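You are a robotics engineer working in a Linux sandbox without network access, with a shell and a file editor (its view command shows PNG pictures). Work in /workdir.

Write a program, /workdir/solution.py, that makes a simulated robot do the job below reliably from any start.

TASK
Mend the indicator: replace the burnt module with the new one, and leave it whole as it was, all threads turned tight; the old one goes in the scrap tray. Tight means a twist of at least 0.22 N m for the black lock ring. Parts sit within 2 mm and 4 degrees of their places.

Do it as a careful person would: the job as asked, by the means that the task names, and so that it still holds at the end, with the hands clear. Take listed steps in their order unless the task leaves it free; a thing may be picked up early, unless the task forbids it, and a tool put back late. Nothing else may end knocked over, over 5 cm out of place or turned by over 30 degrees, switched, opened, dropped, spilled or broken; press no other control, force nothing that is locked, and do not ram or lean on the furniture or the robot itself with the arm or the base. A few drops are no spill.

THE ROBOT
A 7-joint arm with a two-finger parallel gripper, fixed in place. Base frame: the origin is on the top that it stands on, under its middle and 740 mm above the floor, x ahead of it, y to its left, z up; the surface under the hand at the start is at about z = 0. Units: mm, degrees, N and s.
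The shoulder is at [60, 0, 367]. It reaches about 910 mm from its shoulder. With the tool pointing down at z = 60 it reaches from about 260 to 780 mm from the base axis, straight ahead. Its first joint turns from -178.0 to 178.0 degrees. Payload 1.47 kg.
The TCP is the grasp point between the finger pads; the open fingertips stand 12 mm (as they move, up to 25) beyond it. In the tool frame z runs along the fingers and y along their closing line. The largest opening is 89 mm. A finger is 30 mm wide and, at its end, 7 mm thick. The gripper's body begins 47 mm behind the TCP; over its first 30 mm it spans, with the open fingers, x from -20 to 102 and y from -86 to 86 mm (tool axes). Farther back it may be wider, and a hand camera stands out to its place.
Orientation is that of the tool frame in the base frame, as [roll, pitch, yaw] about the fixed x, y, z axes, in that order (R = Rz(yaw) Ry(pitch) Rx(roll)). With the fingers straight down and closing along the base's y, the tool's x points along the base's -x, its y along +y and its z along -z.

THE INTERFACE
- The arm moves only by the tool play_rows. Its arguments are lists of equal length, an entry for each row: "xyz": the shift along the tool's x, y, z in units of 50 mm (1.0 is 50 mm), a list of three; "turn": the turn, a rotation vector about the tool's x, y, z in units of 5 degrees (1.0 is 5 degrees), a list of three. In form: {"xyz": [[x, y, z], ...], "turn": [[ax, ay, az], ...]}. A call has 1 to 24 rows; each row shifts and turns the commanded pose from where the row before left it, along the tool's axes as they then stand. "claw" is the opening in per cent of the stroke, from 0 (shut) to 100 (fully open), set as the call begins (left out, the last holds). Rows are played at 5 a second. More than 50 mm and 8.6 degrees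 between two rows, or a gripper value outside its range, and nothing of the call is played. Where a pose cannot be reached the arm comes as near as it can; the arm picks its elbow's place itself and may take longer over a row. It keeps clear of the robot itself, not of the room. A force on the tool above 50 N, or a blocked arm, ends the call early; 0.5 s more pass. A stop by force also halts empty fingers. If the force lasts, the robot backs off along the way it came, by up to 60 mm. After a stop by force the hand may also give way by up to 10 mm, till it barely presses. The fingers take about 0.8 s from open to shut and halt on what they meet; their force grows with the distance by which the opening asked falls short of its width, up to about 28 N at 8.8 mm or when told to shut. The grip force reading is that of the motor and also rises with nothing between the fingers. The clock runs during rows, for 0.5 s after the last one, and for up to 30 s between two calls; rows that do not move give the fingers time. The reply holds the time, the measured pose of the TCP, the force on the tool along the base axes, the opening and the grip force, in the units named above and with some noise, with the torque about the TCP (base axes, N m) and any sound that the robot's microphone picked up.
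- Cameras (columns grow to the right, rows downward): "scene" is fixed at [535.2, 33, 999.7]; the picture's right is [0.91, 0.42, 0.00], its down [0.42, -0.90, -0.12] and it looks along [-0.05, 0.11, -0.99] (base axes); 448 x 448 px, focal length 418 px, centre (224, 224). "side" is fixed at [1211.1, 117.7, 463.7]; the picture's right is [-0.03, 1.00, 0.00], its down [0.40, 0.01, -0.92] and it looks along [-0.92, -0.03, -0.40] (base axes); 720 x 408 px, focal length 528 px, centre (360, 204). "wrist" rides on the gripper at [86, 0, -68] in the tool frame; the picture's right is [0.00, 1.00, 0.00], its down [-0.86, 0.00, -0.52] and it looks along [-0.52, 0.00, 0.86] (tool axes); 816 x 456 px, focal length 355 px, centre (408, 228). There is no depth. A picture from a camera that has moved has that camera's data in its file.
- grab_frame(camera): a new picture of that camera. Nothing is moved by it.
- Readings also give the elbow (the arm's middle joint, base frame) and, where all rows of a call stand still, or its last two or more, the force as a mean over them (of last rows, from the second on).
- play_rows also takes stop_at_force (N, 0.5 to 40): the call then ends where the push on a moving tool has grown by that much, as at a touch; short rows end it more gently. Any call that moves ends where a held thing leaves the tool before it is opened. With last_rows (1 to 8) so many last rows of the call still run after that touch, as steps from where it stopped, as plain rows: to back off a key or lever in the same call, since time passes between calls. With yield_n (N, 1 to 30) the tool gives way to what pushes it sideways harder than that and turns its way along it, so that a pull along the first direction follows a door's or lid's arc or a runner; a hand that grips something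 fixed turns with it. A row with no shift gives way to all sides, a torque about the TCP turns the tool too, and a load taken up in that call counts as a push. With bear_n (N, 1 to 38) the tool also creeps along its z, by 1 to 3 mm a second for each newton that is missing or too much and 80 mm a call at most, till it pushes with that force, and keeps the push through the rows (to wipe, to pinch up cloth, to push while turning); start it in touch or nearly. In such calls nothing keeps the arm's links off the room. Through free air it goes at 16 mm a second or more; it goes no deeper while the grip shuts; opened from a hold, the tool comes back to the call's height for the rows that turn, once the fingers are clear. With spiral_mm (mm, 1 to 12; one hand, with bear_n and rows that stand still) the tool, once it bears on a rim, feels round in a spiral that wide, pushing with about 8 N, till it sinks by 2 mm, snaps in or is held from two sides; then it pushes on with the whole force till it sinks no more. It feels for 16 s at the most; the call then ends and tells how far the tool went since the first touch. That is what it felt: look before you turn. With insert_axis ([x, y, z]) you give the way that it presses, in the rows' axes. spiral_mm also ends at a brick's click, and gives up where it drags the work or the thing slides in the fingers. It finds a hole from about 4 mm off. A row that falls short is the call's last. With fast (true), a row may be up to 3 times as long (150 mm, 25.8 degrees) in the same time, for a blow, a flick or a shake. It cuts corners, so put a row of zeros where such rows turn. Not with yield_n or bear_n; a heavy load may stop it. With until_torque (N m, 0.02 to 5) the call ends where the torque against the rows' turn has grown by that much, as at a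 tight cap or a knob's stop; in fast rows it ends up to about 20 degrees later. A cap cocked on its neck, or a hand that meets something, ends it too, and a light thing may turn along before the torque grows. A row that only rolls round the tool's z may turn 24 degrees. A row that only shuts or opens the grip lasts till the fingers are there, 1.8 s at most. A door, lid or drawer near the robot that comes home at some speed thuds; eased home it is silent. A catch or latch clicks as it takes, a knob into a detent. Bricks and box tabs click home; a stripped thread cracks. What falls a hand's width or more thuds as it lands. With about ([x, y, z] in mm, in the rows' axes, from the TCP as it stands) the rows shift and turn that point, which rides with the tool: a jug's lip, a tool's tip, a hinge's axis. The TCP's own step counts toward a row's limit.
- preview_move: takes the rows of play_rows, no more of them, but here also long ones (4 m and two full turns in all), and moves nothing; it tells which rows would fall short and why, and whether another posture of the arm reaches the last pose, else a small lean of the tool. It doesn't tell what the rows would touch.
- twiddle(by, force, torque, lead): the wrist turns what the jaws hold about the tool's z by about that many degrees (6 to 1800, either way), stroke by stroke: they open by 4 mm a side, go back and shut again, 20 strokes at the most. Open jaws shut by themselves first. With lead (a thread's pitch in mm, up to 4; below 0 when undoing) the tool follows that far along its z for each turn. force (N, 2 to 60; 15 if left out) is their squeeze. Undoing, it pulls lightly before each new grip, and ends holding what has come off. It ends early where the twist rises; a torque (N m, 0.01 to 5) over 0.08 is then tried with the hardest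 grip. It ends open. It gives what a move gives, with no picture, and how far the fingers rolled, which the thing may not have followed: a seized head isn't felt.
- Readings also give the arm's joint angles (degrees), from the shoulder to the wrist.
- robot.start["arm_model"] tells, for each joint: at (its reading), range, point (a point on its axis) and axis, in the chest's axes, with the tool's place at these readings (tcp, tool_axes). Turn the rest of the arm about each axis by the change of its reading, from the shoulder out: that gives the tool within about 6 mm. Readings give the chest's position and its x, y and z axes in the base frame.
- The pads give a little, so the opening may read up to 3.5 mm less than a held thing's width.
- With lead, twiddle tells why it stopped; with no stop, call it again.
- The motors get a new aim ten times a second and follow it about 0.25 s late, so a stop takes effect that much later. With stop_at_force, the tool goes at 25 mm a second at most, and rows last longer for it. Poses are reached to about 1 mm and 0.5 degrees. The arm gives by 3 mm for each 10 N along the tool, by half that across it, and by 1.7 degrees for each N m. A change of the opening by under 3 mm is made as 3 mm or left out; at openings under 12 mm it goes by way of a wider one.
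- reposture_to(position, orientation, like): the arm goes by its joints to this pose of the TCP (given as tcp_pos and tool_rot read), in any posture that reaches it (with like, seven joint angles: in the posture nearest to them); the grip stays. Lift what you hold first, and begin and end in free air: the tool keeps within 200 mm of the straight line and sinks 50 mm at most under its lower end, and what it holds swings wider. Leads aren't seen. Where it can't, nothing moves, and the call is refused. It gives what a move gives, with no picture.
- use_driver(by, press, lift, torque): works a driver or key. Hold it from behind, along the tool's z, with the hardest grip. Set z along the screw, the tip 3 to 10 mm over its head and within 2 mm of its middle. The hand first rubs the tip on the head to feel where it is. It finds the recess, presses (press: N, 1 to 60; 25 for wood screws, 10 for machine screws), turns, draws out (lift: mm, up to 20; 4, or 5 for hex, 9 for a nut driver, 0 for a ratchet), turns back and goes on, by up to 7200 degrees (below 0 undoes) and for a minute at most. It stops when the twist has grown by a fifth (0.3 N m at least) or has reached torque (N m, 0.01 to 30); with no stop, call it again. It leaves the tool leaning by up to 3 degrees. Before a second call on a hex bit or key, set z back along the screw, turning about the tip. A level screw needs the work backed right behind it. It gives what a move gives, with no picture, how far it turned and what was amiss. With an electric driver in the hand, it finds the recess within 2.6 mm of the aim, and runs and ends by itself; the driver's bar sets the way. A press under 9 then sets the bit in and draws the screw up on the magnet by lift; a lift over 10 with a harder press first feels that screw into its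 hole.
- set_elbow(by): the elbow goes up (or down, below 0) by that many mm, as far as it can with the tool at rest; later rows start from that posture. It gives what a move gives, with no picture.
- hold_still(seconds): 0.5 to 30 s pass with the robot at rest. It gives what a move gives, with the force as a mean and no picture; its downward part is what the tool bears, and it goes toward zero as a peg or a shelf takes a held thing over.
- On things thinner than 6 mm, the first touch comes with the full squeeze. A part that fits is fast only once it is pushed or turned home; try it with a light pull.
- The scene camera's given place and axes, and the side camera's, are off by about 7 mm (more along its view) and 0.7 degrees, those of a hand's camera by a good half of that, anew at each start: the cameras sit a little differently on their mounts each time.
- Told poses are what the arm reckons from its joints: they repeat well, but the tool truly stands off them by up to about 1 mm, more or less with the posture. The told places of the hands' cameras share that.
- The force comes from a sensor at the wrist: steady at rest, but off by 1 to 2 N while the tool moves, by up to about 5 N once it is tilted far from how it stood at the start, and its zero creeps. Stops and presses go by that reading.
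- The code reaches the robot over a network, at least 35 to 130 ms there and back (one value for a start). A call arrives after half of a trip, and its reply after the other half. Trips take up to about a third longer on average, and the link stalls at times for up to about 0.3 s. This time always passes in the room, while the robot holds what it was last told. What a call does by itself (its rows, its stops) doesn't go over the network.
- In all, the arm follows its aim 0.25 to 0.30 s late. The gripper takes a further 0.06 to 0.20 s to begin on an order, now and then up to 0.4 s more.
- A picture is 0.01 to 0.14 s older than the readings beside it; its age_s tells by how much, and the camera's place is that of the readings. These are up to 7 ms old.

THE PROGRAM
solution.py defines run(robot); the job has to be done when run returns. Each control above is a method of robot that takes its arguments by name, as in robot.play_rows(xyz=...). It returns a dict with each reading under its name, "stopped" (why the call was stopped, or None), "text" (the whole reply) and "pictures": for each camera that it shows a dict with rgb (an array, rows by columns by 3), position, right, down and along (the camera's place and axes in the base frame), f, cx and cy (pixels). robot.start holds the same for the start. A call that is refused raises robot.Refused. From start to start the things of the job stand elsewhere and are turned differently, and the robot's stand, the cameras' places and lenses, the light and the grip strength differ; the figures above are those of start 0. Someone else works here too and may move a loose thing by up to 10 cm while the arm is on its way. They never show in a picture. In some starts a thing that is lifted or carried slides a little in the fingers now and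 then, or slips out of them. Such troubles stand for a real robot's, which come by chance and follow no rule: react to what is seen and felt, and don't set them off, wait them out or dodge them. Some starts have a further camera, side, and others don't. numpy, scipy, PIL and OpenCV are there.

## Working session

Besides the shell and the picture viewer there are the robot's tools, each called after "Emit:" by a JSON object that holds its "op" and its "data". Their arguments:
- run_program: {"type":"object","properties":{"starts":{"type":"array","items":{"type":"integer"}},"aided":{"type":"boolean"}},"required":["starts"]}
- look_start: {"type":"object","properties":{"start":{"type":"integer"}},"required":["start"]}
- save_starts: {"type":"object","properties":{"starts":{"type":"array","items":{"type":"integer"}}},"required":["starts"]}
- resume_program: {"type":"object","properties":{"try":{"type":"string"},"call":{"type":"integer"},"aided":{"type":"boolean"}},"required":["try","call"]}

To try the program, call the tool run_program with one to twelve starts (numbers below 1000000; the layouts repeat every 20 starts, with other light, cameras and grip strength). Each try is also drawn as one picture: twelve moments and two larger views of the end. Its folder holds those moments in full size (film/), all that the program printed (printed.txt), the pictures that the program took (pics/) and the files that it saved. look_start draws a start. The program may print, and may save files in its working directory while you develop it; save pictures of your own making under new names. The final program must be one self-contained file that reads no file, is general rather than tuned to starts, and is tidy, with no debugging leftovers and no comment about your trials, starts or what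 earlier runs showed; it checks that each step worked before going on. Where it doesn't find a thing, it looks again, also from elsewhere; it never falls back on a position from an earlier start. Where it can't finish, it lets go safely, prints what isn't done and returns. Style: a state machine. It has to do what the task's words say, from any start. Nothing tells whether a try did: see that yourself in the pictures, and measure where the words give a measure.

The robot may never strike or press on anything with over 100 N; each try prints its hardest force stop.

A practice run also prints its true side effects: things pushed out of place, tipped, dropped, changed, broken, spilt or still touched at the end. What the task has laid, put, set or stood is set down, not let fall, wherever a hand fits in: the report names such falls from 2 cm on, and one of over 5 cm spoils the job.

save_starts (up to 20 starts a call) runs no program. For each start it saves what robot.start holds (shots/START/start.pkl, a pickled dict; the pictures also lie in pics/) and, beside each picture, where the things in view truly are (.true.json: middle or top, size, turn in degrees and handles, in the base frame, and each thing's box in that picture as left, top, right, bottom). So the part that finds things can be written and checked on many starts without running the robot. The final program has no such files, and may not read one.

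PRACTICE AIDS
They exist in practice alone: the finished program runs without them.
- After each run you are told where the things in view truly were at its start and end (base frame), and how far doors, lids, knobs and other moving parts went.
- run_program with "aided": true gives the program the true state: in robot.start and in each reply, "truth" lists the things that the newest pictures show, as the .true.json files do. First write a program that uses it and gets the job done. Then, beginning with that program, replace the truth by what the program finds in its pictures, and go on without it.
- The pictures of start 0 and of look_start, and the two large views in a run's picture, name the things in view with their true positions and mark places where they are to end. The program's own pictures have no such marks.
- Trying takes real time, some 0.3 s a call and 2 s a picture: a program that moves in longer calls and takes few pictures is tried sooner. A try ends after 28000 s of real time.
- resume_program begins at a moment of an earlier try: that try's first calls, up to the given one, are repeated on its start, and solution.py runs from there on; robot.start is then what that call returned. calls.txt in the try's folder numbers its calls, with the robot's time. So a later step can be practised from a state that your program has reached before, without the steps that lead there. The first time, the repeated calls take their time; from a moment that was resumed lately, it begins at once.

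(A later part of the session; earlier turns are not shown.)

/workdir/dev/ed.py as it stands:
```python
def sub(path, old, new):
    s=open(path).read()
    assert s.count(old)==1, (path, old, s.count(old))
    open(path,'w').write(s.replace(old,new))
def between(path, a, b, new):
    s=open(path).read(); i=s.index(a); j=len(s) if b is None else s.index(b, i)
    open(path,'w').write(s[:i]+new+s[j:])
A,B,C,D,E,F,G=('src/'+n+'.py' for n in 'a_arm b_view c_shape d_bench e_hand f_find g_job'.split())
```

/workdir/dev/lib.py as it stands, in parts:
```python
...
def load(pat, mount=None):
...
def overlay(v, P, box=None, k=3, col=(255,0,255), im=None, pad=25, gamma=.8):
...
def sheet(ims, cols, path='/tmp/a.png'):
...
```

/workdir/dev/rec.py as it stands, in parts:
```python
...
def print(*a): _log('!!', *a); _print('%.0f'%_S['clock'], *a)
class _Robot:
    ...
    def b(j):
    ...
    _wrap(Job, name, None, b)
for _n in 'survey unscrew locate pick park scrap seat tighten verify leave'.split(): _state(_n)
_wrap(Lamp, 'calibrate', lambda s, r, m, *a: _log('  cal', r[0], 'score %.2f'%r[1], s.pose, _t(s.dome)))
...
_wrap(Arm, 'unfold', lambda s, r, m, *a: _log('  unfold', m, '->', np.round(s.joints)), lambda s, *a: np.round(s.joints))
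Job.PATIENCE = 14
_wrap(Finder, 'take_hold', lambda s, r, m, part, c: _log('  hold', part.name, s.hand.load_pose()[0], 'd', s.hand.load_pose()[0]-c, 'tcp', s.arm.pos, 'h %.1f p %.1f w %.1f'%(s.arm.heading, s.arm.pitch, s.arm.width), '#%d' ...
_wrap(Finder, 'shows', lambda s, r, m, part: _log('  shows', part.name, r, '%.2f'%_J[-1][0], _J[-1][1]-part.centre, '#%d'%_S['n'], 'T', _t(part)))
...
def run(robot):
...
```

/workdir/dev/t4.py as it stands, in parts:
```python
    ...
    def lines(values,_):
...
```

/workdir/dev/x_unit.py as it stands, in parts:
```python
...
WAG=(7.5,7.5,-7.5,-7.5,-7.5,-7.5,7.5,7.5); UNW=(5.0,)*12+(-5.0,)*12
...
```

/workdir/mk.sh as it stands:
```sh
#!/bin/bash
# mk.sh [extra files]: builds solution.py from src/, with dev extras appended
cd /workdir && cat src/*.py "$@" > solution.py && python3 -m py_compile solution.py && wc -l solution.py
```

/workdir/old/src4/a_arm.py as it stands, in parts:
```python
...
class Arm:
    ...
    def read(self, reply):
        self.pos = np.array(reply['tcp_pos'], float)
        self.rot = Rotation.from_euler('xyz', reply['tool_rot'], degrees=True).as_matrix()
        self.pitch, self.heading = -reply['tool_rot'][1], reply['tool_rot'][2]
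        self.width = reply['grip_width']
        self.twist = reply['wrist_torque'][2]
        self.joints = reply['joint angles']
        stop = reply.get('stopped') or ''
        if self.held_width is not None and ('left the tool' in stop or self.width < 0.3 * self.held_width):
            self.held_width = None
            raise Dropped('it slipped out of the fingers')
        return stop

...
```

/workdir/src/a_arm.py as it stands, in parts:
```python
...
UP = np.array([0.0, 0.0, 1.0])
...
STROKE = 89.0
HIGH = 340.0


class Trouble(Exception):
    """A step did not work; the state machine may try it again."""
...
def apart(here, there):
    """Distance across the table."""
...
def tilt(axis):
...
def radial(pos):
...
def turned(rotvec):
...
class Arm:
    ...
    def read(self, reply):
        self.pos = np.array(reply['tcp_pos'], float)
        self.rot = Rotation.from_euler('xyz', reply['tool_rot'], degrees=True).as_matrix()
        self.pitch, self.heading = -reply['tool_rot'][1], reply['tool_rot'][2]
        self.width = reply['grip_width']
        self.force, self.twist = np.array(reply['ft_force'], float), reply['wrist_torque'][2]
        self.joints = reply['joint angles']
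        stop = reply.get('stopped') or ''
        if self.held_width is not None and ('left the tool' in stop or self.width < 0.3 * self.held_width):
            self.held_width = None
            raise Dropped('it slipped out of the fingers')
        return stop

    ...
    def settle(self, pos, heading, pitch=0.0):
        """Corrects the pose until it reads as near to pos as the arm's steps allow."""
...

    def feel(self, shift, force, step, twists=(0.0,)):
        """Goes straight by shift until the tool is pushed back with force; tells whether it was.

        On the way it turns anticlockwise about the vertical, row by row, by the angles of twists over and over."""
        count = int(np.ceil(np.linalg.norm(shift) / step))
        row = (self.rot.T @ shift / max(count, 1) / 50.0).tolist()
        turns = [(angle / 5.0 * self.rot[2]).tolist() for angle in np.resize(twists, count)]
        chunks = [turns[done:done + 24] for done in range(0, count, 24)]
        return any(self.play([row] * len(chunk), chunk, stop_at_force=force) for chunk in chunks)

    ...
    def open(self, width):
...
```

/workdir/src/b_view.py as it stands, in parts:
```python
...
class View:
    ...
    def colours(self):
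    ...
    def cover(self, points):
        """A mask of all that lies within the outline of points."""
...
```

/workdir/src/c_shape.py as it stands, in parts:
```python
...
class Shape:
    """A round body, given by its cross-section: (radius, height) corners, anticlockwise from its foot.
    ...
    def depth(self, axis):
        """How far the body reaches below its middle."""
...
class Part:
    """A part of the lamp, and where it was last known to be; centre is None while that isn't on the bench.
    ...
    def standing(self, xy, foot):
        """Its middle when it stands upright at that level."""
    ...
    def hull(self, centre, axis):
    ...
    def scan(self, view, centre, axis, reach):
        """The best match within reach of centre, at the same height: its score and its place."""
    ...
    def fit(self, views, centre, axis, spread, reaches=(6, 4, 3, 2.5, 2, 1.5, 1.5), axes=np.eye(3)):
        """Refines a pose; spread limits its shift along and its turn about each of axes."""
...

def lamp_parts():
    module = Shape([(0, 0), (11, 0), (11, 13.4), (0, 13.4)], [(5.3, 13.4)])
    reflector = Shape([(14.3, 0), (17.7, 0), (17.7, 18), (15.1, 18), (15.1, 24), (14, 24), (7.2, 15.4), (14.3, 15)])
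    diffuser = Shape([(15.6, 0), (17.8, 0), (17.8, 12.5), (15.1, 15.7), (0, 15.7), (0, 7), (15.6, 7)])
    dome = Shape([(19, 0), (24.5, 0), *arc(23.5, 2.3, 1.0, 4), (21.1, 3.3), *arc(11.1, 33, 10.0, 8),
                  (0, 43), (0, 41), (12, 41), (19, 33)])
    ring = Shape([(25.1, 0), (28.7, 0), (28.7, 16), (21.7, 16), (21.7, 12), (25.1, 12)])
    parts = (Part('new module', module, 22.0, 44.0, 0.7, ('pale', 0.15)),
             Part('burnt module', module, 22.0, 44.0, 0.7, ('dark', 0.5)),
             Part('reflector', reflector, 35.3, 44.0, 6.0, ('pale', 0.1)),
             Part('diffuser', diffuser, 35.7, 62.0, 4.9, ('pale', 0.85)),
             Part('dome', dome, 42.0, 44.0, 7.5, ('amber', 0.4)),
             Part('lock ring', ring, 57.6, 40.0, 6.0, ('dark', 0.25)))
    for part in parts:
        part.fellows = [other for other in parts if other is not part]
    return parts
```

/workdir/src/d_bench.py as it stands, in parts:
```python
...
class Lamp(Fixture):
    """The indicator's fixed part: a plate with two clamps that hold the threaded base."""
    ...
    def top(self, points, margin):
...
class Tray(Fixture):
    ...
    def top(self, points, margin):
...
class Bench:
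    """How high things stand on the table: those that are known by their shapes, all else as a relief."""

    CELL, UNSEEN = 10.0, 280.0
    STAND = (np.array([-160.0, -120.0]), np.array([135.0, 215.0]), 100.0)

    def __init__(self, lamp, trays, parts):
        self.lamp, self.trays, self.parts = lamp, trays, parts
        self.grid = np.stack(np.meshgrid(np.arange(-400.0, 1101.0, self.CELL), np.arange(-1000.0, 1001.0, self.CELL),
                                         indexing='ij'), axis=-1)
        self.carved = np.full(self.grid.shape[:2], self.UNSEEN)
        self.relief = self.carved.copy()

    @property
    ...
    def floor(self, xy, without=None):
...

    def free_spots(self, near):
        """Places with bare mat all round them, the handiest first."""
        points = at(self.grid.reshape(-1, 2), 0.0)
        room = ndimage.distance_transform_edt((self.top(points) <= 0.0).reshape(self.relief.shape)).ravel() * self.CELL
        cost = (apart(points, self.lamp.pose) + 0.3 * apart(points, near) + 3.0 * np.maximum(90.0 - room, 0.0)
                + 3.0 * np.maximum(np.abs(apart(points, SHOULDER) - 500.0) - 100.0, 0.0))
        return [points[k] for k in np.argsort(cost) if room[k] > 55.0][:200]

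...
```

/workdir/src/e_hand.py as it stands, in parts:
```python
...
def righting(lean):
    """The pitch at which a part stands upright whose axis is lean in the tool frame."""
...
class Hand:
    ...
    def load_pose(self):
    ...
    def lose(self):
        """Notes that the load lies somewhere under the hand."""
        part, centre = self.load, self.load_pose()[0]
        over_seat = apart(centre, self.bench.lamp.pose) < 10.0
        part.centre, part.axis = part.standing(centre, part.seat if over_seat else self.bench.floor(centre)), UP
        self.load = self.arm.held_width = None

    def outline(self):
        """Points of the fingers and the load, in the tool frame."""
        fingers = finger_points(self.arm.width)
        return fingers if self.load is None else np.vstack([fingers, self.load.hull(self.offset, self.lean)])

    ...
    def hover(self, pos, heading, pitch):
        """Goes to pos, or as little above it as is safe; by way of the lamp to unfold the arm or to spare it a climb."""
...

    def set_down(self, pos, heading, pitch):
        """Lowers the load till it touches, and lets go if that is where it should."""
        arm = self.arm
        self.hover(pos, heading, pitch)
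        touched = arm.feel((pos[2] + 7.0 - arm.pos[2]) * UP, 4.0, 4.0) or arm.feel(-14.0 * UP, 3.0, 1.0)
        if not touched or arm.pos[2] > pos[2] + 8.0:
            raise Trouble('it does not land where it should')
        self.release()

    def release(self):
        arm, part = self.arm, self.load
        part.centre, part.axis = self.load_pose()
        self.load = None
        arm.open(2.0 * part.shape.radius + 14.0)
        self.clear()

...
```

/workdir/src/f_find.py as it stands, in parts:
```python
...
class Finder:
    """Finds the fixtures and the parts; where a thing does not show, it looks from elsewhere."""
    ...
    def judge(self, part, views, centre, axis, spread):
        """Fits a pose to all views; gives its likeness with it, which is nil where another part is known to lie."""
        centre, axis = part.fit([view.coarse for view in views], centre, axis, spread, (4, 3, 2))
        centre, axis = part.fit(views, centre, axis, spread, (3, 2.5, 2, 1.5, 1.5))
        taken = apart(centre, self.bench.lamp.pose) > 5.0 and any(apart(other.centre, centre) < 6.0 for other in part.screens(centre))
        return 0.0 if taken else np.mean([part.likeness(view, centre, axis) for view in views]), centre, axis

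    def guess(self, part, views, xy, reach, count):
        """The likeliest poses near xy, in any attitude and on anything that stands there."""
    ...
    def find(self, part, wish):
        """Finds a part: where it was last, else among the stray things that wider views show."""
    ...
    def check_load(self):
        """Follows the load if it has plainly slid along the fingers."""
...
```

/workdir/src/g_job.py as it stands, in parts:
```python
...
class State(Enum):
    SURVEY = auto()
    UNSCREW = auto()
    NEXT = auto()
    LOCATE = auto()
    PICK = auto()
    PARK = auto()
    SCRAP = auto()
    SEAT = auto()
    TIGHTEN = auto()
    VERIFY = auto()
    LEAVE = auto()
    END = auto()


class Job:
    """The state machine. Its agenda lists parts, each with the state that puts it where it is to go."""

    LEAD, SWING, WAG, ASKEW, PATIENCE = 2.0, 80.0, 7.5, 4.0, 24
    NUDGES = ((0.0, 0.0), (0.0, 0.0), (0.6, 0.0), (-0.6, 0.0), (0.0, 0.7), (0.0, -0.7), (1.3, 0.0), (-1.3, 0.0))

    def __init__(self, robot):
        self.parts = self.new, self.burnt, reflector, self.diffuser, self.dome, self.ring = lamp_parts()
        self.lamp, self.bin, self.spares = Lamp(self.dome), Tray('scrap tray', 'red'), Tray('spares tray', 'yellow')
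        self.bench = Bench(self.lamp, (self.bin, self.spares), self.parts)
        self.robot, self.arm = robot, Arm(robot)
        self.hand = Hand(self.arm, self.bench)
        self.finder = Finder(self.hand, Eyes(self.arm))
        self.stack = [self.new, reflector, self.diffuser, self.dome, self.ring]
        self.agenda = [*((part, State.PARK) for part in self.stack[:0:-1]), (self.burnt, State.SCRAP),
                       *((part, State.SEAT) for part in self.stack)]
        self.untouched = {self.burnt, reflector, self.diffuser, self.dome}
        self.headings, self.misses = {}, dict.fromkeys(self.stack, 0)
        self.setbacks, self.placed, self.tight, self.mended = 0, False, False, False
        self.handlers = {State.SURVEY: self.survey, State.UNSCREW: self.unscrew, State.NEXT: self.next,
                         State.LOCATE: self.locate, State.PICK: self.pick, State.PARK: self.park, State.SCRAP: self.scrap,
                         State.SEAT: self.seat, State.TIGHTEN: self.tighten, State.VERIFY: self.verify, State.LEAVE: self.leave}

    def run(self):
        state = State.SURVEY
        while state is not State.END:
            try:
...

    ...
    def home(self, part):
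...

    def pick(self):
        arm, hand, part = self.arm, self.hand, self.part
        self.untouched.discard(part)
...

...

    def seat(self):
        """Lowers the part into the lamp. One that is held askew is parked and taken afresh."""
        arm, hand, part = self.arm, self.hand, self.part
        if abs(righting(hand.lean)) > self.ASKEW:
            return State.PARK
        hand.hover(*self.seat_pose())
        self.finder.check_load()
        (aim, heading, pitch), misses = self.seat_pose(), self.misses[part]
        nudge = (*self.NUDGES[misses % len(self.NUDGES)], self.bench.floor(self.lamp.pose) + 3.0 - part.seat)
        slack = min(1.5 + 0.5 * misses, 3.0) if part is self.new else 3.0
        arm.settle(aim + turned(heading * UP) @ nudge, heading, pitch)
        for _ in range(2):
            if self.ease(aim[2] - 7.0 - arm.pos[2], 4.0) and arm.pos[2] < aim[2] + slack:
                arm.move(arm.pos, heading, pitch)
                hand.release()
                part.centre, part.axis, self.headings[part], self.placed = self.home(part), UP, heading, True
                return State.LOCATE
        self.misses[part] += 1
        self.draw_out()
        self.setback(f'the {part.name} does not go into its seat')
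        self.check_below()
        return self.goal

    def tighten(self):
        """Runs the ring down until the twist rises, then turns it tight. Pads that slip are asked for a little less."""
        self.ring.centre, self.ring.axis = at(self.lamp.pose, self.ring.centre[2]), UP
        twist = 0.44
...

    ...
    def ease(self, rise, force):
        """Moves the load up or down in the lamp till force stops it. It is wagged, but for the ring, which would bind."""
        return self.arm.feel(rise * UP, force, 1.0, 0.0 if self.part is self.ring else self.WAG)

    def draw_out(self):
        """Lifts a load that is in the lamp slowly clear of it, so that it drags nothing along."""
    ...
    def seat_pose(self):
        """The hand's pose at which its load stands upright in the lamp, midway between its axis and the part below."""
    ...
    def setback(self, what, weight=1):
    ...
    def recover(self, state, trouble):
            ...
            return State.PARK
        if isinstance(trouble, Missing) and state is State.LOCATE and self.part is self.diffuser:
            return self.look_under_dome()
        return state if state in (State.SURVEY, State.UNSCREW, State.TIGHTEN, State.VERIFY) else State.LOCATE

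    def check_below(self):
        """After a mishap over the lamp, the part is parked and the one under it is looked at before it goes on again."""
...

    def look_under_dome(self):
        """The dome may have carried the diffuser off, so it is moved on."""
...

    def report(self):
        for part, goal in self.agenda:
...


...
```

```bash
cd /workdir; for d in runs/02[2345]_*; do f=$d/log.txt; [ -f $f ] || f=$d/printed.txt; awk -v d=$(basename $d) '/ (UNSCREW|LOCATE|PICK|PARK|SCRAP|SEAT|TIGHTEN|VERIFY) /{st=$2" "$3} st=="SEAT lockring" && /feel -/{sub(/.*foot/,"foot"); s=s" | "$0} END{print d, s}' $f; done | cut -c1-230; echo; for d in runs/02[45]_*; do f=$d/log.txt; [ -f $f ] || f=$d/printed.txt; awk -v d=$(basename $d) '/ (UNSCREW|LOCATE|PICK|PARK|SCRAP|SEAT|TIGHTEN|VERIFY) /{st=$2" "$3} st=="SEAT dome" && /feel -/{sub(/.*foot/,"foot"); s=s" | "$0} END{print d, s}' $f; done | cut -c1-200
```

```text
022_start22 
022_start28 
022_start31 
022_start32 
023_start28 
023_start31 
023_start32 
024_start24  | foot 40.0 off [ 0.   -0.06]
024_start31  | foot 40.3 off [-0.22  0.34]
024_start32  | foot 58.2 off [0.69 0.47] | foot 57.3 off [ 1.37 -0.72] | foot 37.6 off [ 0.2  -0.21]
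024_start34  | foot 40.5 off [1.05 0.42]
024_start35  | foot 41.8 off [-0.32  0.05] | foot 40.2 off [-0.55  0.02]
024_start37  | foot 67.9 off [ 0.2  -0.44] | foot 40.4 off [-0.36 -0.12]
024_start38  | foot 40.1 off [-0.59  0.29]
024_start41  | foot 65.1 off [0.84 0.04] | foot 64.9 off [ 1.56 -0.58]
024_start45  | foot 40.2 off [0.41 0.06]
024_start53  | foot 40.6 off [0.27 0.21]
024_start56  | foot 40.0 off [-0.13  0.02]
024_start59  | foot 62.5 off [-0.84 -0.3 ] | foot 62.0 off [ 0.1  -0.42]
025_start100  | foot 40.4 off [0.15 0.19]
025_start102  | foot 67.8 off [0.81 0.86] | foot 67.4 off [0.82 1.06] | foot 65.0 off [0.78 0.71] | foot 65.1 off [1.08 0.74] | foot 40.0 off [-0.23  0.24]
025_start103  | foot 39.0 off [-0.24  0.37]
025_start106  | foot 42.2 off [ 1.13 -0.44]
025_start107  | foot 40.2 off [0.06 0.33]
025_start108  | foot 40.0 off [-0.51  0.09]
025_start109  | foot 40.3 off [0.56 0.01]
025_start110  | foot 41.2 off [ 0.2  -0.16]
025_start117  | foot 40.3 off [-0.36 -0.53]
025_start32 
025_start41  | foot 40.2 off [ 0.32 -0.3 ]
025_start59  | foot 40.4 off [0.53 0.15]

024_start24  | foot 43.9 off [1.48 0.15]
024_start31  | foot 44.4 off [0.44 0.35]
024_start32  | foot 43.7 off [ 0.42 -0.47]
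024_start34  | foot 43.8 off [ 0.69 -0.26]
024_start35  | foot 43.9 off [-0.5   0.53]
024_start37  | foot 44.0 off [ 1.3  -0.31]
024_start38  | foot 44.0 off [ 0.9  -0.38]
024_start41  | foot 44.2 off [0.19 0.38]
024_start45  | foot 44.0 off [1.19 0.12]
024_start53  | foot 44.0 off [ 0.16 -0.46]
024_start56  | foot 44.1 off [0.71 0.89]
024_start59  | foot 43.8 off [ 0.92 -0.1 ]
025_start100  | foot 70.3 off [ 0.68 -0.49] | foot 70.3 off [ 1.6  -0.92] | foot 44.1 off [ 0.8  -0.15]
025_start102  | foot 44.1 off [0.87 0.64]
025_start103  | foot 44.0 off [ 0.91 -0.11]
025_start106  | foot 43.9 off [ 1.08 -0.12]
025_start107  | foot 44.1 off [ 0.74 -0.42]
025_start108  | foot 43.9 off [-0.06 -0.11]
025_start109  | foot 43.9 off [0.64 0.37]
025_start110  | foot 44.4 off [ 1.42 -0.81]
025_start117  | foot 43.8 off [0.27 0.16]
025_start32 
025_start41  | foot 43.8 off [1.15 0.11]
025_start59  | foot 43.8 off [ 0.59 -0.24]
```

```bash
cd /workdir; for p in newmodule reflector; do for d in runs/02[45]_*; do f=$d/log.txt; [ -f $f ] || f=$d/printed.txt; awk -v d=$(basename $d) -v p="SEAT $p" '/ (UNSCREW|LOCATE|PICK|PARK|SCRAP|SEAT|TIGHTEN|VERIFY) /{st=$2" "$3} st==p && /feel /{sub(/.*foot/,""); s=s" |"$0} END{print d, s}' $f; done | cut -c1-220; echo; done; cat dev/lib.py
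```

```text
024_start24  | 44.0 off [-0.32 -0.7 ]
024_start31  | 46.1 off [ 1.44 -0.11] | 46.1 off [1.46 0.26] | 51.6 off [1.64 0.43] | 46.0 off [0.06 0.27] | 46.0 off [ 0.14 -0.14] | 51.0 off [0.21 0.21] | 45.9 off [ 1.17 -0.49] | 45.9 off [ 1.16 -0.41] | 51.0 off [ 1.
024_start32  | 45.0 off [0.12 0.08]
024_start34  | 44.2 off [ 0.08 -0.09]
024_start35  | 44.5 off [0.48 0.1 ]
024_start37  | 44.0 off [-0.01 -0.11]
024_start38  | 43.8 off [0.47 0.39]
024_start41  | 44.9 off [ 0.72 -0.29]
024_start45  | 43.8 off [ 0.05 -0.09]
024_start53  | 44.1 off [ 0.58 -0.12]
024_start56  | 44.0 off [0.37 0.61]
024_start59  | 45.9 off [0.6  0.41] | 45.9 off [0.81 0.36] | 51.8 off [1.06 0.67] | 45.9 off [0.39 0.54] | 45.9 off [0.41 0.51] | 50.8 off [0.3  0.68] | 45.9 off [0.83 0.55] | 45.8 off [0.99 0.38] | 51.2 off [0.23 0.38] 
025_start100  | 43.9 off [ 0.12 -0.08]
025_start102  | 43.7 off [0.03 0.29]
025_start103  | 43.8 off [0.4 0.2]
025_start106  | 43.8 off [ 0.76 -0.22]
025_start107  | 44.1 off [0.09 0.18]
025_start108  | 44.1 off [0.78 0.23]
025_start109  | 44.2 off [ 0.31 -0.57]
025_start110  | 44.1 off [ 0.94 -0.5 ]
025_start117  | 47.0 off [ 0.19 -0.09] | 43.8 off [-0.51  0.15]
025_start32 
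025_start41  | 44.1 off [ 0.66 -0.01]
025_start59  | 43.9 off [ 0.15 -0.05]

024_start24  | 43.0 off [ 0.53 -0.03]
024_start31  | 44.0 off [1.04 0.18]
024_start32  | 43.0 off [0.66 0.06]
024_start34  | 43.8 off [0.28 0.4 ]
024_start35  | 44.0 off [ 0.07 -0.14]
024_start37  | 43.7 off [ 0.31 -0.1 ]
024_start38  | 43.7 off [0.54 0.11]
024_start41  | 45.2 off [0.8  0.44]
024_start45  | 44.0 off [0.72 0.54]
024_start53  | 44.0 off [0.41 0.13]
024_start56  | 44.0 off [0.77 0.39]
024_start59  | 43.9 off [-0.32 -0.11]
025_start100  | 44.0 off [0.61 0.37]
025_start102  | 43.8 off [0.23 0.27]
025_start103  | 44.1 off [0.42 0.12]
025_start106  | 42.1 off [ 0.59 -0.24]
025_start107  | 43.9 off [ 0.57 -0.02]
025_start108  | 43.5 off [0.99 0.13]
025_start109  | 43.7 off [0.25 0.05]
025_start110  | 44.1 off [0.99 0.31]
025_start117  | 44.0 off [ 0.79 -0.19]
025_start32 
025_start41  | 44.0 off [ 1.2  -0.21]
025_start59  | 43.9 off [-0.24 -0.27]

import glob, json, sys, os, pickle, time
for f in sorted(glob.glob('/workdir/src/*.py')): exec(compile(open(f).read(), f, 'exec'))
np.set_printoptions(precision=2,suppress=True,linewidth=180)
def pic(path):
    c=json.load(open(path.replace('.png','.json')))
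    c={k:(np.array(v) if isinstance(v,list) else v) for k,v in c.items()}
    c['rgb']=cv2.cvtColor(cv2.imread(path),cv2.COLOR_BGR2RGB); return c
def wview(path, width=88.8, mount=None):
    p=pic(path); right,down,along=p['right'],p['down'],p['along']
    rot=np.stack([-0.519*along-0.855*down,right,0.855*along-0.519*down],1)
    v=View(p,None,(p['position']-rot@np.array([86.4,0,-67.7]),rot,width)); v.label=os.path.basename(path)
    if mount is not None: v.remount(mount)
    return v
def load(pat, mount=None):
    out=[]
    for f in sorted(glob.glob(pat)):
        d=pickle.load(open(f,'rb'))
        if 'png' in d: d['pic']['rgb']=cv2.imdecode(d['png'],1)
        v=View(d['pic'],d.get('eye'),(d['pos'],d['rot'],d['width']) if d['pic']['rgb'].shape[1]==816 else None)
        m=d.get('mount') if mount is None else mount
        if m is not None and v.hand is not None: v.remount(m)
        v.truth=d['truth']; v.label=os.path.basename(f)[5:-4]; v.d=d; out.append(v)
    return out
def overlay(v, P, box=None, k=3, col=(255,0,255), im=None, pad=25, gamma=.8):
    uv=v.project(P)
    if box is None: box=(int(max(0,uv[:,0].min()-pad)),int(max(0,uv[:,1].min()-pad)),int(uv[:,0].max()+pad),int(uv[:,1].max()+pad))
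    if im is None: im=crop(v,box,k,gamma)
    for u in ((uv-box[:2]+.5)*k-.5): cv2.circle(im,(int(round(u[0])),int(round(u[1]))),0 if k<3 else 1,col,-1)
    return im
def crop(v,box,k=2,gamma=.8):
    im=cv2.resize((255*(v.rgb[box[1]:box[3],box[0]:box[2]]/255)**gamma).astype(np.uint8),None,fx=k,fy=k,interpolation=cv2.INTER_CUBIC if k>=1 else cv2.INTER_AREA)
    cv2.putText(im,getattr(v,'label',''),(3,12),0,.4,(255,255,0),1); return im
def sheet(ims, cols, path='/tmp/a.png'):
    w=max(i.shape[1] for i in ims); h=max(i.shape[0] for i in ims); M=np.zeros((h*((len(ims)+cols-1)//cols),w*min(cols,len(ims)),3),np.uint8)
    for k,i in enumerate(ims): M[k//cols*h:k//cols*h+i.shape[0],k%cols*w:k%cols*w+i.shape[1]]=i
    cv2.imwrite(path,M[...,::-1])
TRUE={'new module':'new module','burnt module':'burnt module','reflector':'reflector cup','diffuser':'white diffuser','dome':'amber dome','lock ring':'black lock ring'}
PART=dict(zip(('new','burnt','refl','diff','dome','ring'),lamp_parts()))
```

```bash
cd /workdir; ls runs/028_start100/*.pkl | sed 's/.*shot_//' | tr '\n' ' '; ls runs/025_start100/*.pkl | sed 's/.*shot_//' | tr '\n' ' '; cat > dev/t11.py <<'E'
exec(open('/workdir/dev/lib.py').read())
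pair=Part('pair', Shape([(14.3,0),(17.6,0),(17.6,18),(17.8,18),(17.8,30.5),(15.1,33.7),(0,33.7),(0,15.4),(14.3,15)]), 35.4, 44.0, 10.8, ('pale',0.6))
def finder(v):
    parts=lamp_parts(); lamp=Lamp(parts[4]); lamp.pose=v.d['lamp']; b=Bench(lamp,(),parts); b.relief[:]=0
    f=Finder.__new__(Finder); f.bench=b; return f
def best(views, c):
    f=finder(views[0])
    r=max((f.judge(pair, views, s, UP, f.FIRM) for s in (c, pair.scan(views[1].coarse, c, UP, 30.0)[1])), key=first)
    g=max(f.guess(pair, views, c, 40.0, 24), key=first) if r[0]<f.SURE else r
    m=np.mean([v.colours['pale'][v.cover(pair.hull(r[1],r[2]))].mean() for v in views])
    return 'firm %.2f %s t%.0f pale %.2f | guess %.2f %s t%.0f'%(r[0], r[1]-c, tilt(r[2]), m, g[0], g[1]-c, tilt(g[2]))
ims=[]
for s in (100,103,109,41):
    V=load('/workdir/runs/028_start%d/shot_01[2-5]*'%s)
    for vs in (V[:2],V[2:]):
        t=vs[1].truth['white diffuser']['centre']; c=np.array(t)-(0,0,9.0)
        print(s,'pair',best(vs,c))
        p,_=pair.lines(vs[1],c,np.eye(3)); ims.append(overlay(vs[1],c+p))
sheet(ims,4)
for s in (100,103,107,108,110,117):
    for n,tn in (('reflector','reflector cup'),('diffuser','white diffuser')):
        V=load('/workdir/runs/025_start%d/shot_*locate_%s*'%(s,n))[:2]
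        t=V[1].truth[tn]['centre']
        print(s,n,t[2],best(V,pair.standing(t,0.0)))
E
python3 dev/t11.py
```

```text
001_survey_lockring.pkl 002_survey_lockring.pkl 003_survey_lockring.pkl 004_survey_lockring.pkl 005_survey_lockring.pkl 006_survey_lockring.pkl 007_survey_lockring.pkl 008_survey_lockring.pkl 009_survey_lockring.pkl 010_survey_lockring.pkl 011_survey_lockring.pkl 012_survey_lockring.pkl 013_survey_lockring.pkl 014_survey_lockring.pkl 015_survey_lockring.pkl 001_survey_lockring.pkl 002_survey_lockring.pkl 003_survey_lockring.pkl 004_survey_lockring.pkl 005_survey_lockring.pkl 006_survey_lockring.pkl 007_survey_lockring.pkl 008_survey_lockring.pkl 009_survey_lockring.pkl 010_unscrew_lockring.pkl 011_park_lockring.pkl 012_park_lockring.pkl 013_pick_dome.pkl 014_park_dome.pkl 015_park_dome.pkl 016_pick_diffuser.pkl 017_park_diffuser.pkl 018_park_diffuser.pkl 019_pick_reflector.pkl 020_park_reflector.pkl 021_park_reflector.pkl 022_pick_burntmodule.pkl 023_scrap_burntmodule.pkl 024_scrap_burntmodule.pkl 025_scrap_burntmodule.pkl 026_locate_newmodule.pkl 027_locate_newmodule.pkl 028_locate_newmodule.pkl 029_pick_newmodule.pkl 030_seat_newmodule.pkl 031_locate_newmodule.pkl 032_locate_newmodule.pkl 033_locate_reflector.pkl 034_locate_reflector.pkl 035_pick_reflector.pkl 036_seat_reflector.pkl 037_locate_reflector.pkl 038_locate_reflector.pkl 039_locate_diffuser.pkl 040_locate_diffuser.pkl 041_pick_diffuser.pkl 042_seat_diffuser.pkl 043_locate_diffuser.pkl 044_locate_diffuser.pkl 045_locate_dome.pkl 046_locate_dome.pkl 047_pick_dome.pkl 048_seat_dome.pkl 049_park_dome.pkl 050_park_dome.pkl 051_locate_diffuser.pkl 052_locate_diffuser.pkl 053_locate_dome.pkl 054_locate_dome.pkl 055_pick_dome.pkl 056_seat_dome.pkl 057_locate_dome.pkl 058_locate_dome.pkl 059_locate_lockring.pkl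 060_locate_lockring.pkl 061_pick_lockring.pkl 062_seat_lockring.pkl 063_locate_lockring.pkl 064_locate_lockring.pkl 065_verify_.pkl 066_verify_.pkl 067_verify_.pkl 068_verify_.pkl 100 pair firm 0.76 [-0.16  0.05 -0.07] t0 pale 0.86 | guess 0.76 [-0.16  0.05 -0.07] t0
100 pair firm 0.88 [-0.54 -0.15  0.09] t0 pale 0.80 | guess 0.88 [-0.54 -0.15  0.09] t0
103 pair firm 0.79 [-0.22 -0.37 -0.44] t0 pale 0.85 | guess 0.79 [-0.22 -0.37 -0.44] t0
103 pair firm 0.89 [-0.12  0.37 -0.  ] t1 pale 0.85 | guess 0.89 [-0.12  0.37 -0.  ] t1
109 pair firm 0.81 [ 0.13 -0.16 -0.61] t1 pale 0.85 | guess 0.81 [ 0.13 -0.16 -0.61] t1
109 pair firm 0.83 [-0.07  0.67 -0.26] t1 pale 0.84 | guess 0.83 [-0.07  0.67 -0.26] t1
41 pair firm 0.80 [-0.87  0.38 -0.23] t1 pale 0.85 | guess 0.80 [-0.87  0.38 -0.23] t1
41 pair firm 0.87 [-0.52  0.59 -0.2 ] t0 pale 0.84 | guess 0.87 [-0.52  0.59 -0.2 ] t0
100 reflector 12.0 firm 0.25 [-0.22 -0.66  0.59] t1 pale 0.41 | guess 0.28 [ 3.58  1.6  -4.12] t2
100 diffuser 8.0 firm 0.26 [ 0.04 -0.53  0.11] t4 pale 0.66 | guess 0.32 [ 3.57 -0.95  0.64] t164
103 reflector 12.0 firm 0.27 [ 0.32 -0.01 -0.29] t0 pale 0.38 | guess 0.19 [ 7.76 -2.25 -1.41] t1
103 diffuser 8.0 firm 0.23 [12.36  6.76  0.05] t1 pale 0.52 | guess 0.26 [ 7.35 -7.86 -4.03] t3
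107 reflector 12.0 firm 0.22 [0.8  0.39 0.12] t0 pale 0.34 | guess 0.18 [ 9.19  0.38 -0.42] t5
107 diffuser 8.0 firm 0.24 [14.48  0.14 -0.97] t1 pale 0.52 | guess 0.25 [ 9.43 -0.32 -8.14] t8
108 reflector 12.0 firm 0.24 [ 0.18 -0.29  0.39] t1 pale 0.43 | guess 0.27 [ 4.85  2.63 -3.23] t3
108 diffuser 8.0 firm 0.27 [-0.12  0.01  1.1 ] t3 pale 0.64 | guess 0.35 [ 5.14  1.75 -0.87] t148
110 reflector 12.0 firm 0.20 [-1.04  0.4   0.13] t0 pale 0.31 | guess 0.17 [-2.39  6.19  0.11] t166
110 diffuser 8.0 firm 0.28 [-0.16  0.13 -1.13] t5 pale 0.65 | guess 0.28 [4.6  5.72 3.7 ] t35
117 reflector 12.0 firm 0.20 [0.26 0.15 0.53] t0 pale 0.34 | guess 0.21 [ 7.26 -1.79  6.25] t40
117 diffuser 8.0 firm 0.24 [14.67  0.57 -0.94] t0 pale 0.52 | guess 0.25 [11.96  1.01  6.6 ] t146
```

View /tmp/a.png

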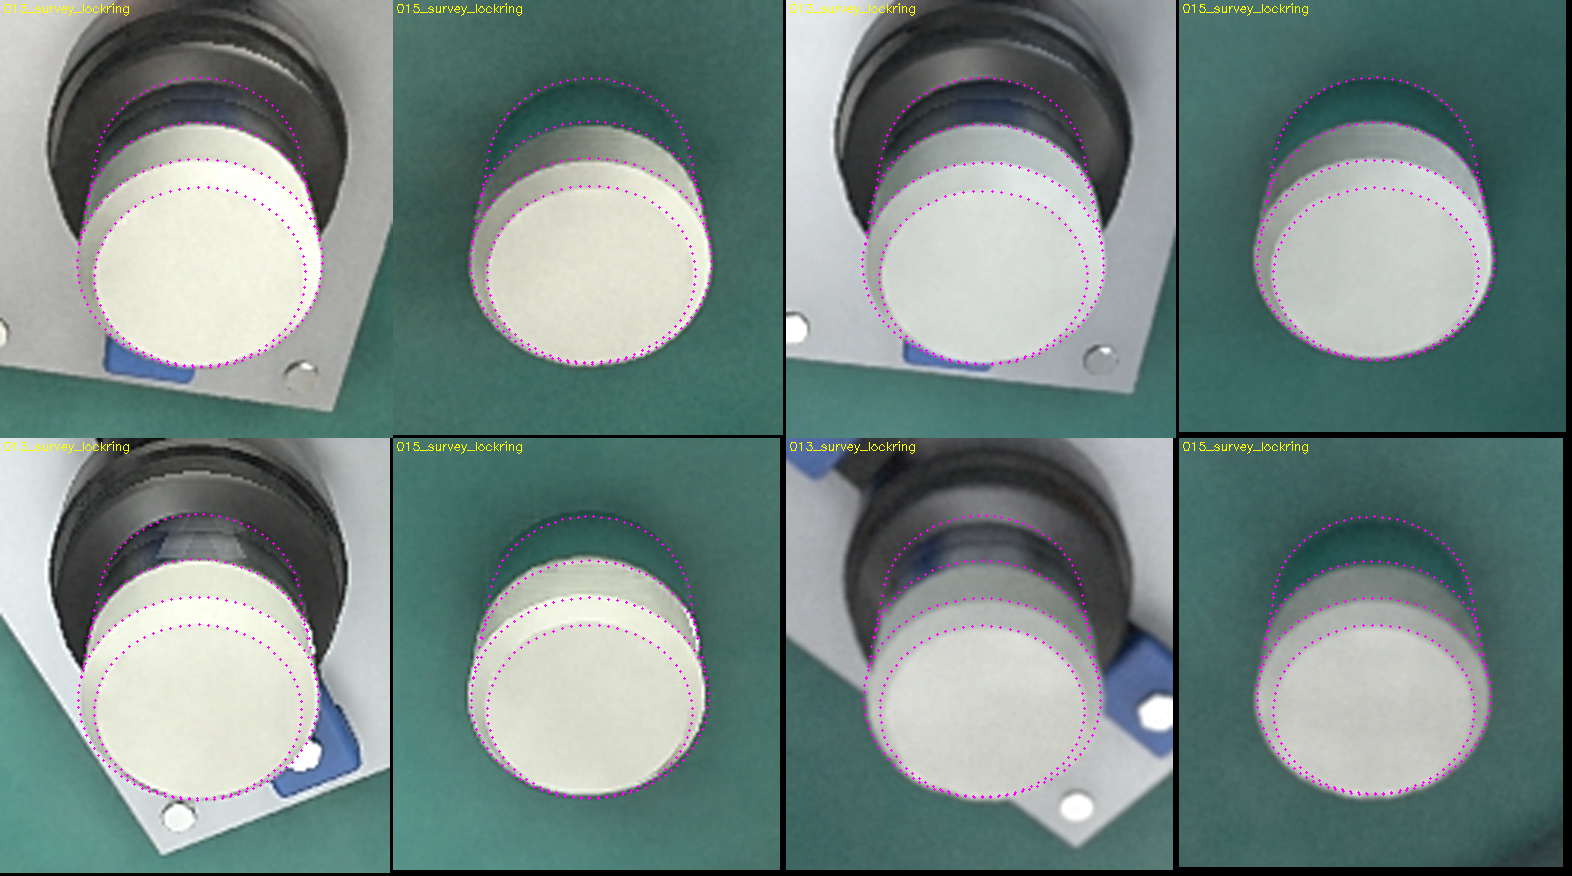

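```bash
cd /workdir; python3 - <<'E'
exec(open('dev/ed.py').read())
# parts
sub(C, "    dome = Shape([(19, 0)", "    optics = Shape([(14.3, 0), (17.6, 0), (17.6, 18), (17.8, 18), (17.8, 30.5), (15.1, 33.7), (0, 33.7), (0, 15.4), (14.3, 15)])\n    dome = Shape([(19, 0)")
sub(C, "             Part('reflector', reflector,", "             Part('reflector with the diffuser', optics, 35.4, 44.0, 10.8, ('pale', 0.6)),\n             Part('reflector', reflector,")
sub(C, "def lamp_parts():\n", 'def lamp_parts():\n    """The reflector and the diffuser are as wide as each other, so they also make one part that a grip holds whole."""\n')
# bench
sub(D, "        self.relief = self.carved.copy()\n", "        self.relief, self.blocked = self.carved.copy(), []\n")
sub(D, '''as a relief."""\n''', '''as a relief.\n\n    blocked lists places where a load met something that wasn't known."""\n''')
sub(D, "    def free_spots(self, near):", '''    def resting(self, part, xy):
        """The middle of a part that has come down upright at xy."""
        return part.standing(xy, part.seat if apart(xy, self.lamp.pose) < 10.0 else self.floor(xy, part))

    def free_spots(self, near):''')
sub(D, "        room = ndimage.distance_transform_edt((self.top(points) <= 0.0).reshape(self.relief.shape)).ravel() * self.CELL\n",
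 "        bare = np.all([self.top(points) <= 0.0, *(apart(points, place) > 20.0 for place in self.blocked)], axis=0)\n        room = ndimage.distance_transform_edt(bare.reshape(self.relief.shape)).ravel() * self.CELL\n")
# hand
between(E, "        part, centre = self.load, self.load_pose()[0]\n", "    def outline(self)", '''        self.load.centre, self.load.axis = self.bench.resting(self.load, self.load_pose()[0]), UP
        self.load = self.arm.held_width = None

''')
between(E, "    def set_down(self", "    def release(self)", '''    def set_down(self, pos, heading, pitch):
        """Lowers the load till it touches, and lets go if that is where it should.

        If it stops short at one place after another, a part is stuck in it, which is then pushed home."""
        arm, blocked = self.arm, self.bench.blocked
        self.hover(pos, heading, pitch)
        touched = arm.feel((pos[2] + 7.0 - arm.pos[2]) * UP, 4.0, 4.0) or arm.feel(-14.0 * UP, 3.0, 1.0)
        if blocked and arm.pos[2] > pos[2] + 8.0:
            touched = arm.feel((pos[2] - 7.0 - arm.pos[2]) * UP, 15.0, 1.0, WAG)
        if not touched or arm.pos[2] > pos[2] + 8.0:
            blocked.append(self.load_pose()[0])
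            raise Trouble('it does not land where it should')
        self.release()

''')
sub(A, "HIGH = 340.0\n", "HIGH = 340.0\nSTILL, WAG = (0.0,), (7.5, 7.5, -7.5, -7.5, -7.5, -7.5, 7.5, 7.5)\n")
sub(A, "twists=(0.0,)):", "twists=STILL):")
sub(A, "        On the way it turns anticlockwise about the vertical, row by row, by the angles of twists over and over.", "        twists are turns about the vertical for row after row; a wag keeps friction from jamming a close fit.")
sub(A, "        self.force, self.twist = np.array(reply['ft_force'], float), reply['wrist_torque'][2]\n", "        self.twist = reply['wrist_torque'][2]\n")
# finder
sub(F, "which is nil where another part is known to lie.", "which is nil in the table or where another part lies.")
sub(F, "        return 0.0 if taken else np.mean(", "        sunk = centre[2] < part.shape.depth(axis) - 4.0\n        return 0.0 if taken or sunk else np.mean(")
# job
sub(G, "    LOCATE = auto()\n", "    LOCATE = auto()\n    SPLIT = auto()\n")
between(G, "    LEAD, SWING, WAG", "        self.lamp, self.bin", '''    LEAD, SWING, ASKEW, PATIENCE = 2.0, 80.0, 4.0, 26
    NUDGES = ((0.0, 0.0), (0.0, 0.0), (-0.7, 0.0), (0.7, 0.0), (0.0, 0.7), (0.0, -0.7), (-1.3, 0.0), (1.3, 0.0))

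    def __init__(self, robot):
        self.parts = self.new, self.burnt, self.optics, self.reflector, self.diffuser, self.dome, self.ring = lamp_parts()
''')
sub(G, "[self.new, reflector, self.diffuser, self.dome, self.ring]", "[self.new, self.optics, self.dome, self.ring]")
sub(G, "        self.untouched = {self.burnt, reflector, self.diffuser, self.dome}\n        self.headings, self.misses = {}, dict.fromkeys(self.stack, 0)\n", "        self.untouched, self.headings = {self.burnt, self.optics, self.dome}, {}\n")
between(G, "        self.handlers = {", "    def run(self)", '''        self.handlers = {State.SURVEY: self.survey, State.UNSCREW: self.unscrew, State.NEXT: self.next,
                         State.LOCATE: self.locate, State.SPLIT: self.split, State.PICK: self.pick,
                         State.PARK: self.park, State.SCRAP: self.scrap, State.SEAT: self.seat,
                         State.TIGHTEN: self.tighten, State.VERIFY: self.verify, State.LEAVE: self.leave}

''')
sub(G, "    def pick(self):\n", '''    def split(self):
        """The diffuser has come off the reflector; from here on they are handled one by one."""
        pieces, last, self.optics.centre = [self.reflector, self.diffuser], self.optics.centre, None
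        self.stack[1:2] = pieces
        self.agenda = [(piece, goal) for part, goal in self.agenda
                       for piece in ([part] if part is not self.optics else pieces if goal is State.SEAT else pieces[::-1])]
        self.placed = False
        for piece in pieces:
            piece.centre = self.bench.resting(piece, last)
            self.finder.find(piece, radial(last))
        return State.LOCATE

    def pick(self):
''')
between(G, "    def seat(self):", "    def tighten(self):", '''    def seat(self):
        """Lowers the part into the lamp; where it stops short, it is raised a little and nudged.

        One that is held askew, or won't go in, is parked and taken afresh."""
        arm, hand, part = self.arm, self.hand, self.part
        if abs(righting(hand.lean)) > self.ASKEW:
            return State.PARK
        hand.hover(*self.seat_pose())
        self.finder.check_load()
        aim, heading, pitch = self.seat_pose()
        rise, slack = self.bench.floor(self.lamp.pose) - part.seat, 1.5 if part is self.new else 2.5
        for misses, nudge in enumerate(self.NUDGES):
            arm.settle(aim + turned(heading * UP) @ (*nudge, rise + 3.0), heading, pitch)
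            touched = self.ease(aim[2] - 7.0 - arm.pos[2], 4.0)
            rise = arm.pos[2] - aim[2]
            if touched and rise < slack + 0.3 * misses:
                arm.settle(aim + rise * UP, heading, pitch)
                hand.release()
                part.centre, part.axis, self.headings[part], self.placed = self.home(part), UP, heading, True
                return State.LOCATE
        self.draw_out()
        self.setback(f'the {part.name} does not go into its seat', 2)
        self.check_below()
        return State.PARK

''')
sub(G, "0.0 if self.part is self.ring else self.WAG)", "STILL if self.part is self.ring else WAG)")
between(G, "        if isinstance(trouble, Missing) and state is State.LOCATE", "        return state if state in", '''        if isinstance(trouble, Missing) and state in (State.LOCATE, State.SPLIT):
            if self.part is self.optics:
                return State.SPLIT
            if self.part in (self.diffuser, self.dome):
                return self.look_under()
''')
between(G, "    def look_under_dome(self):", "    def report(self):", '''    def look_under(self):
        """The part that belongs over a missing one may have carried it off, so that is moved on."""
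        part, above = self.part, self.stack[self.stack.index(self.part) + 1]
        part.centre, part.axis = part.standing(above.centre, 0.0), UP
        self.agenda.insert(0, (above, State.PARK))
        return State.PICK

''')
R='dev/rec.py'
sub(R, "_TRUE={", "_TRUE={'reflector with the diffuser':'white diffuser',")
sub(R, "'survey unscrew locate pick", "'survey unscrew locate split pick")
sub(R, "Job.PATIENCE = 14\n", "")
E
./mk.sh dev/rec.py; grep -n "misses\|arm.force" src/*.py
```

```text
1567 solution.py
src/b_view.py:180:        def misses(trial):
src/b_view.py:185:        miss = misses(values)
src/b_view.py:186:        slope = np.stack([(misses(values + 0.01 * unit) - miss) / 0.01 for unit in np.eye(len(values))], axis=1)
src/e_hand.py:58:        """The lowest place over pos that is safe even if the arm misses it by a little."""
src/g_job.py:172:        for misses, nudge in enumerate(self.NUDGES):
src/g_job.py:176:            if touched and rise < slack + 0.3 * misses:
```

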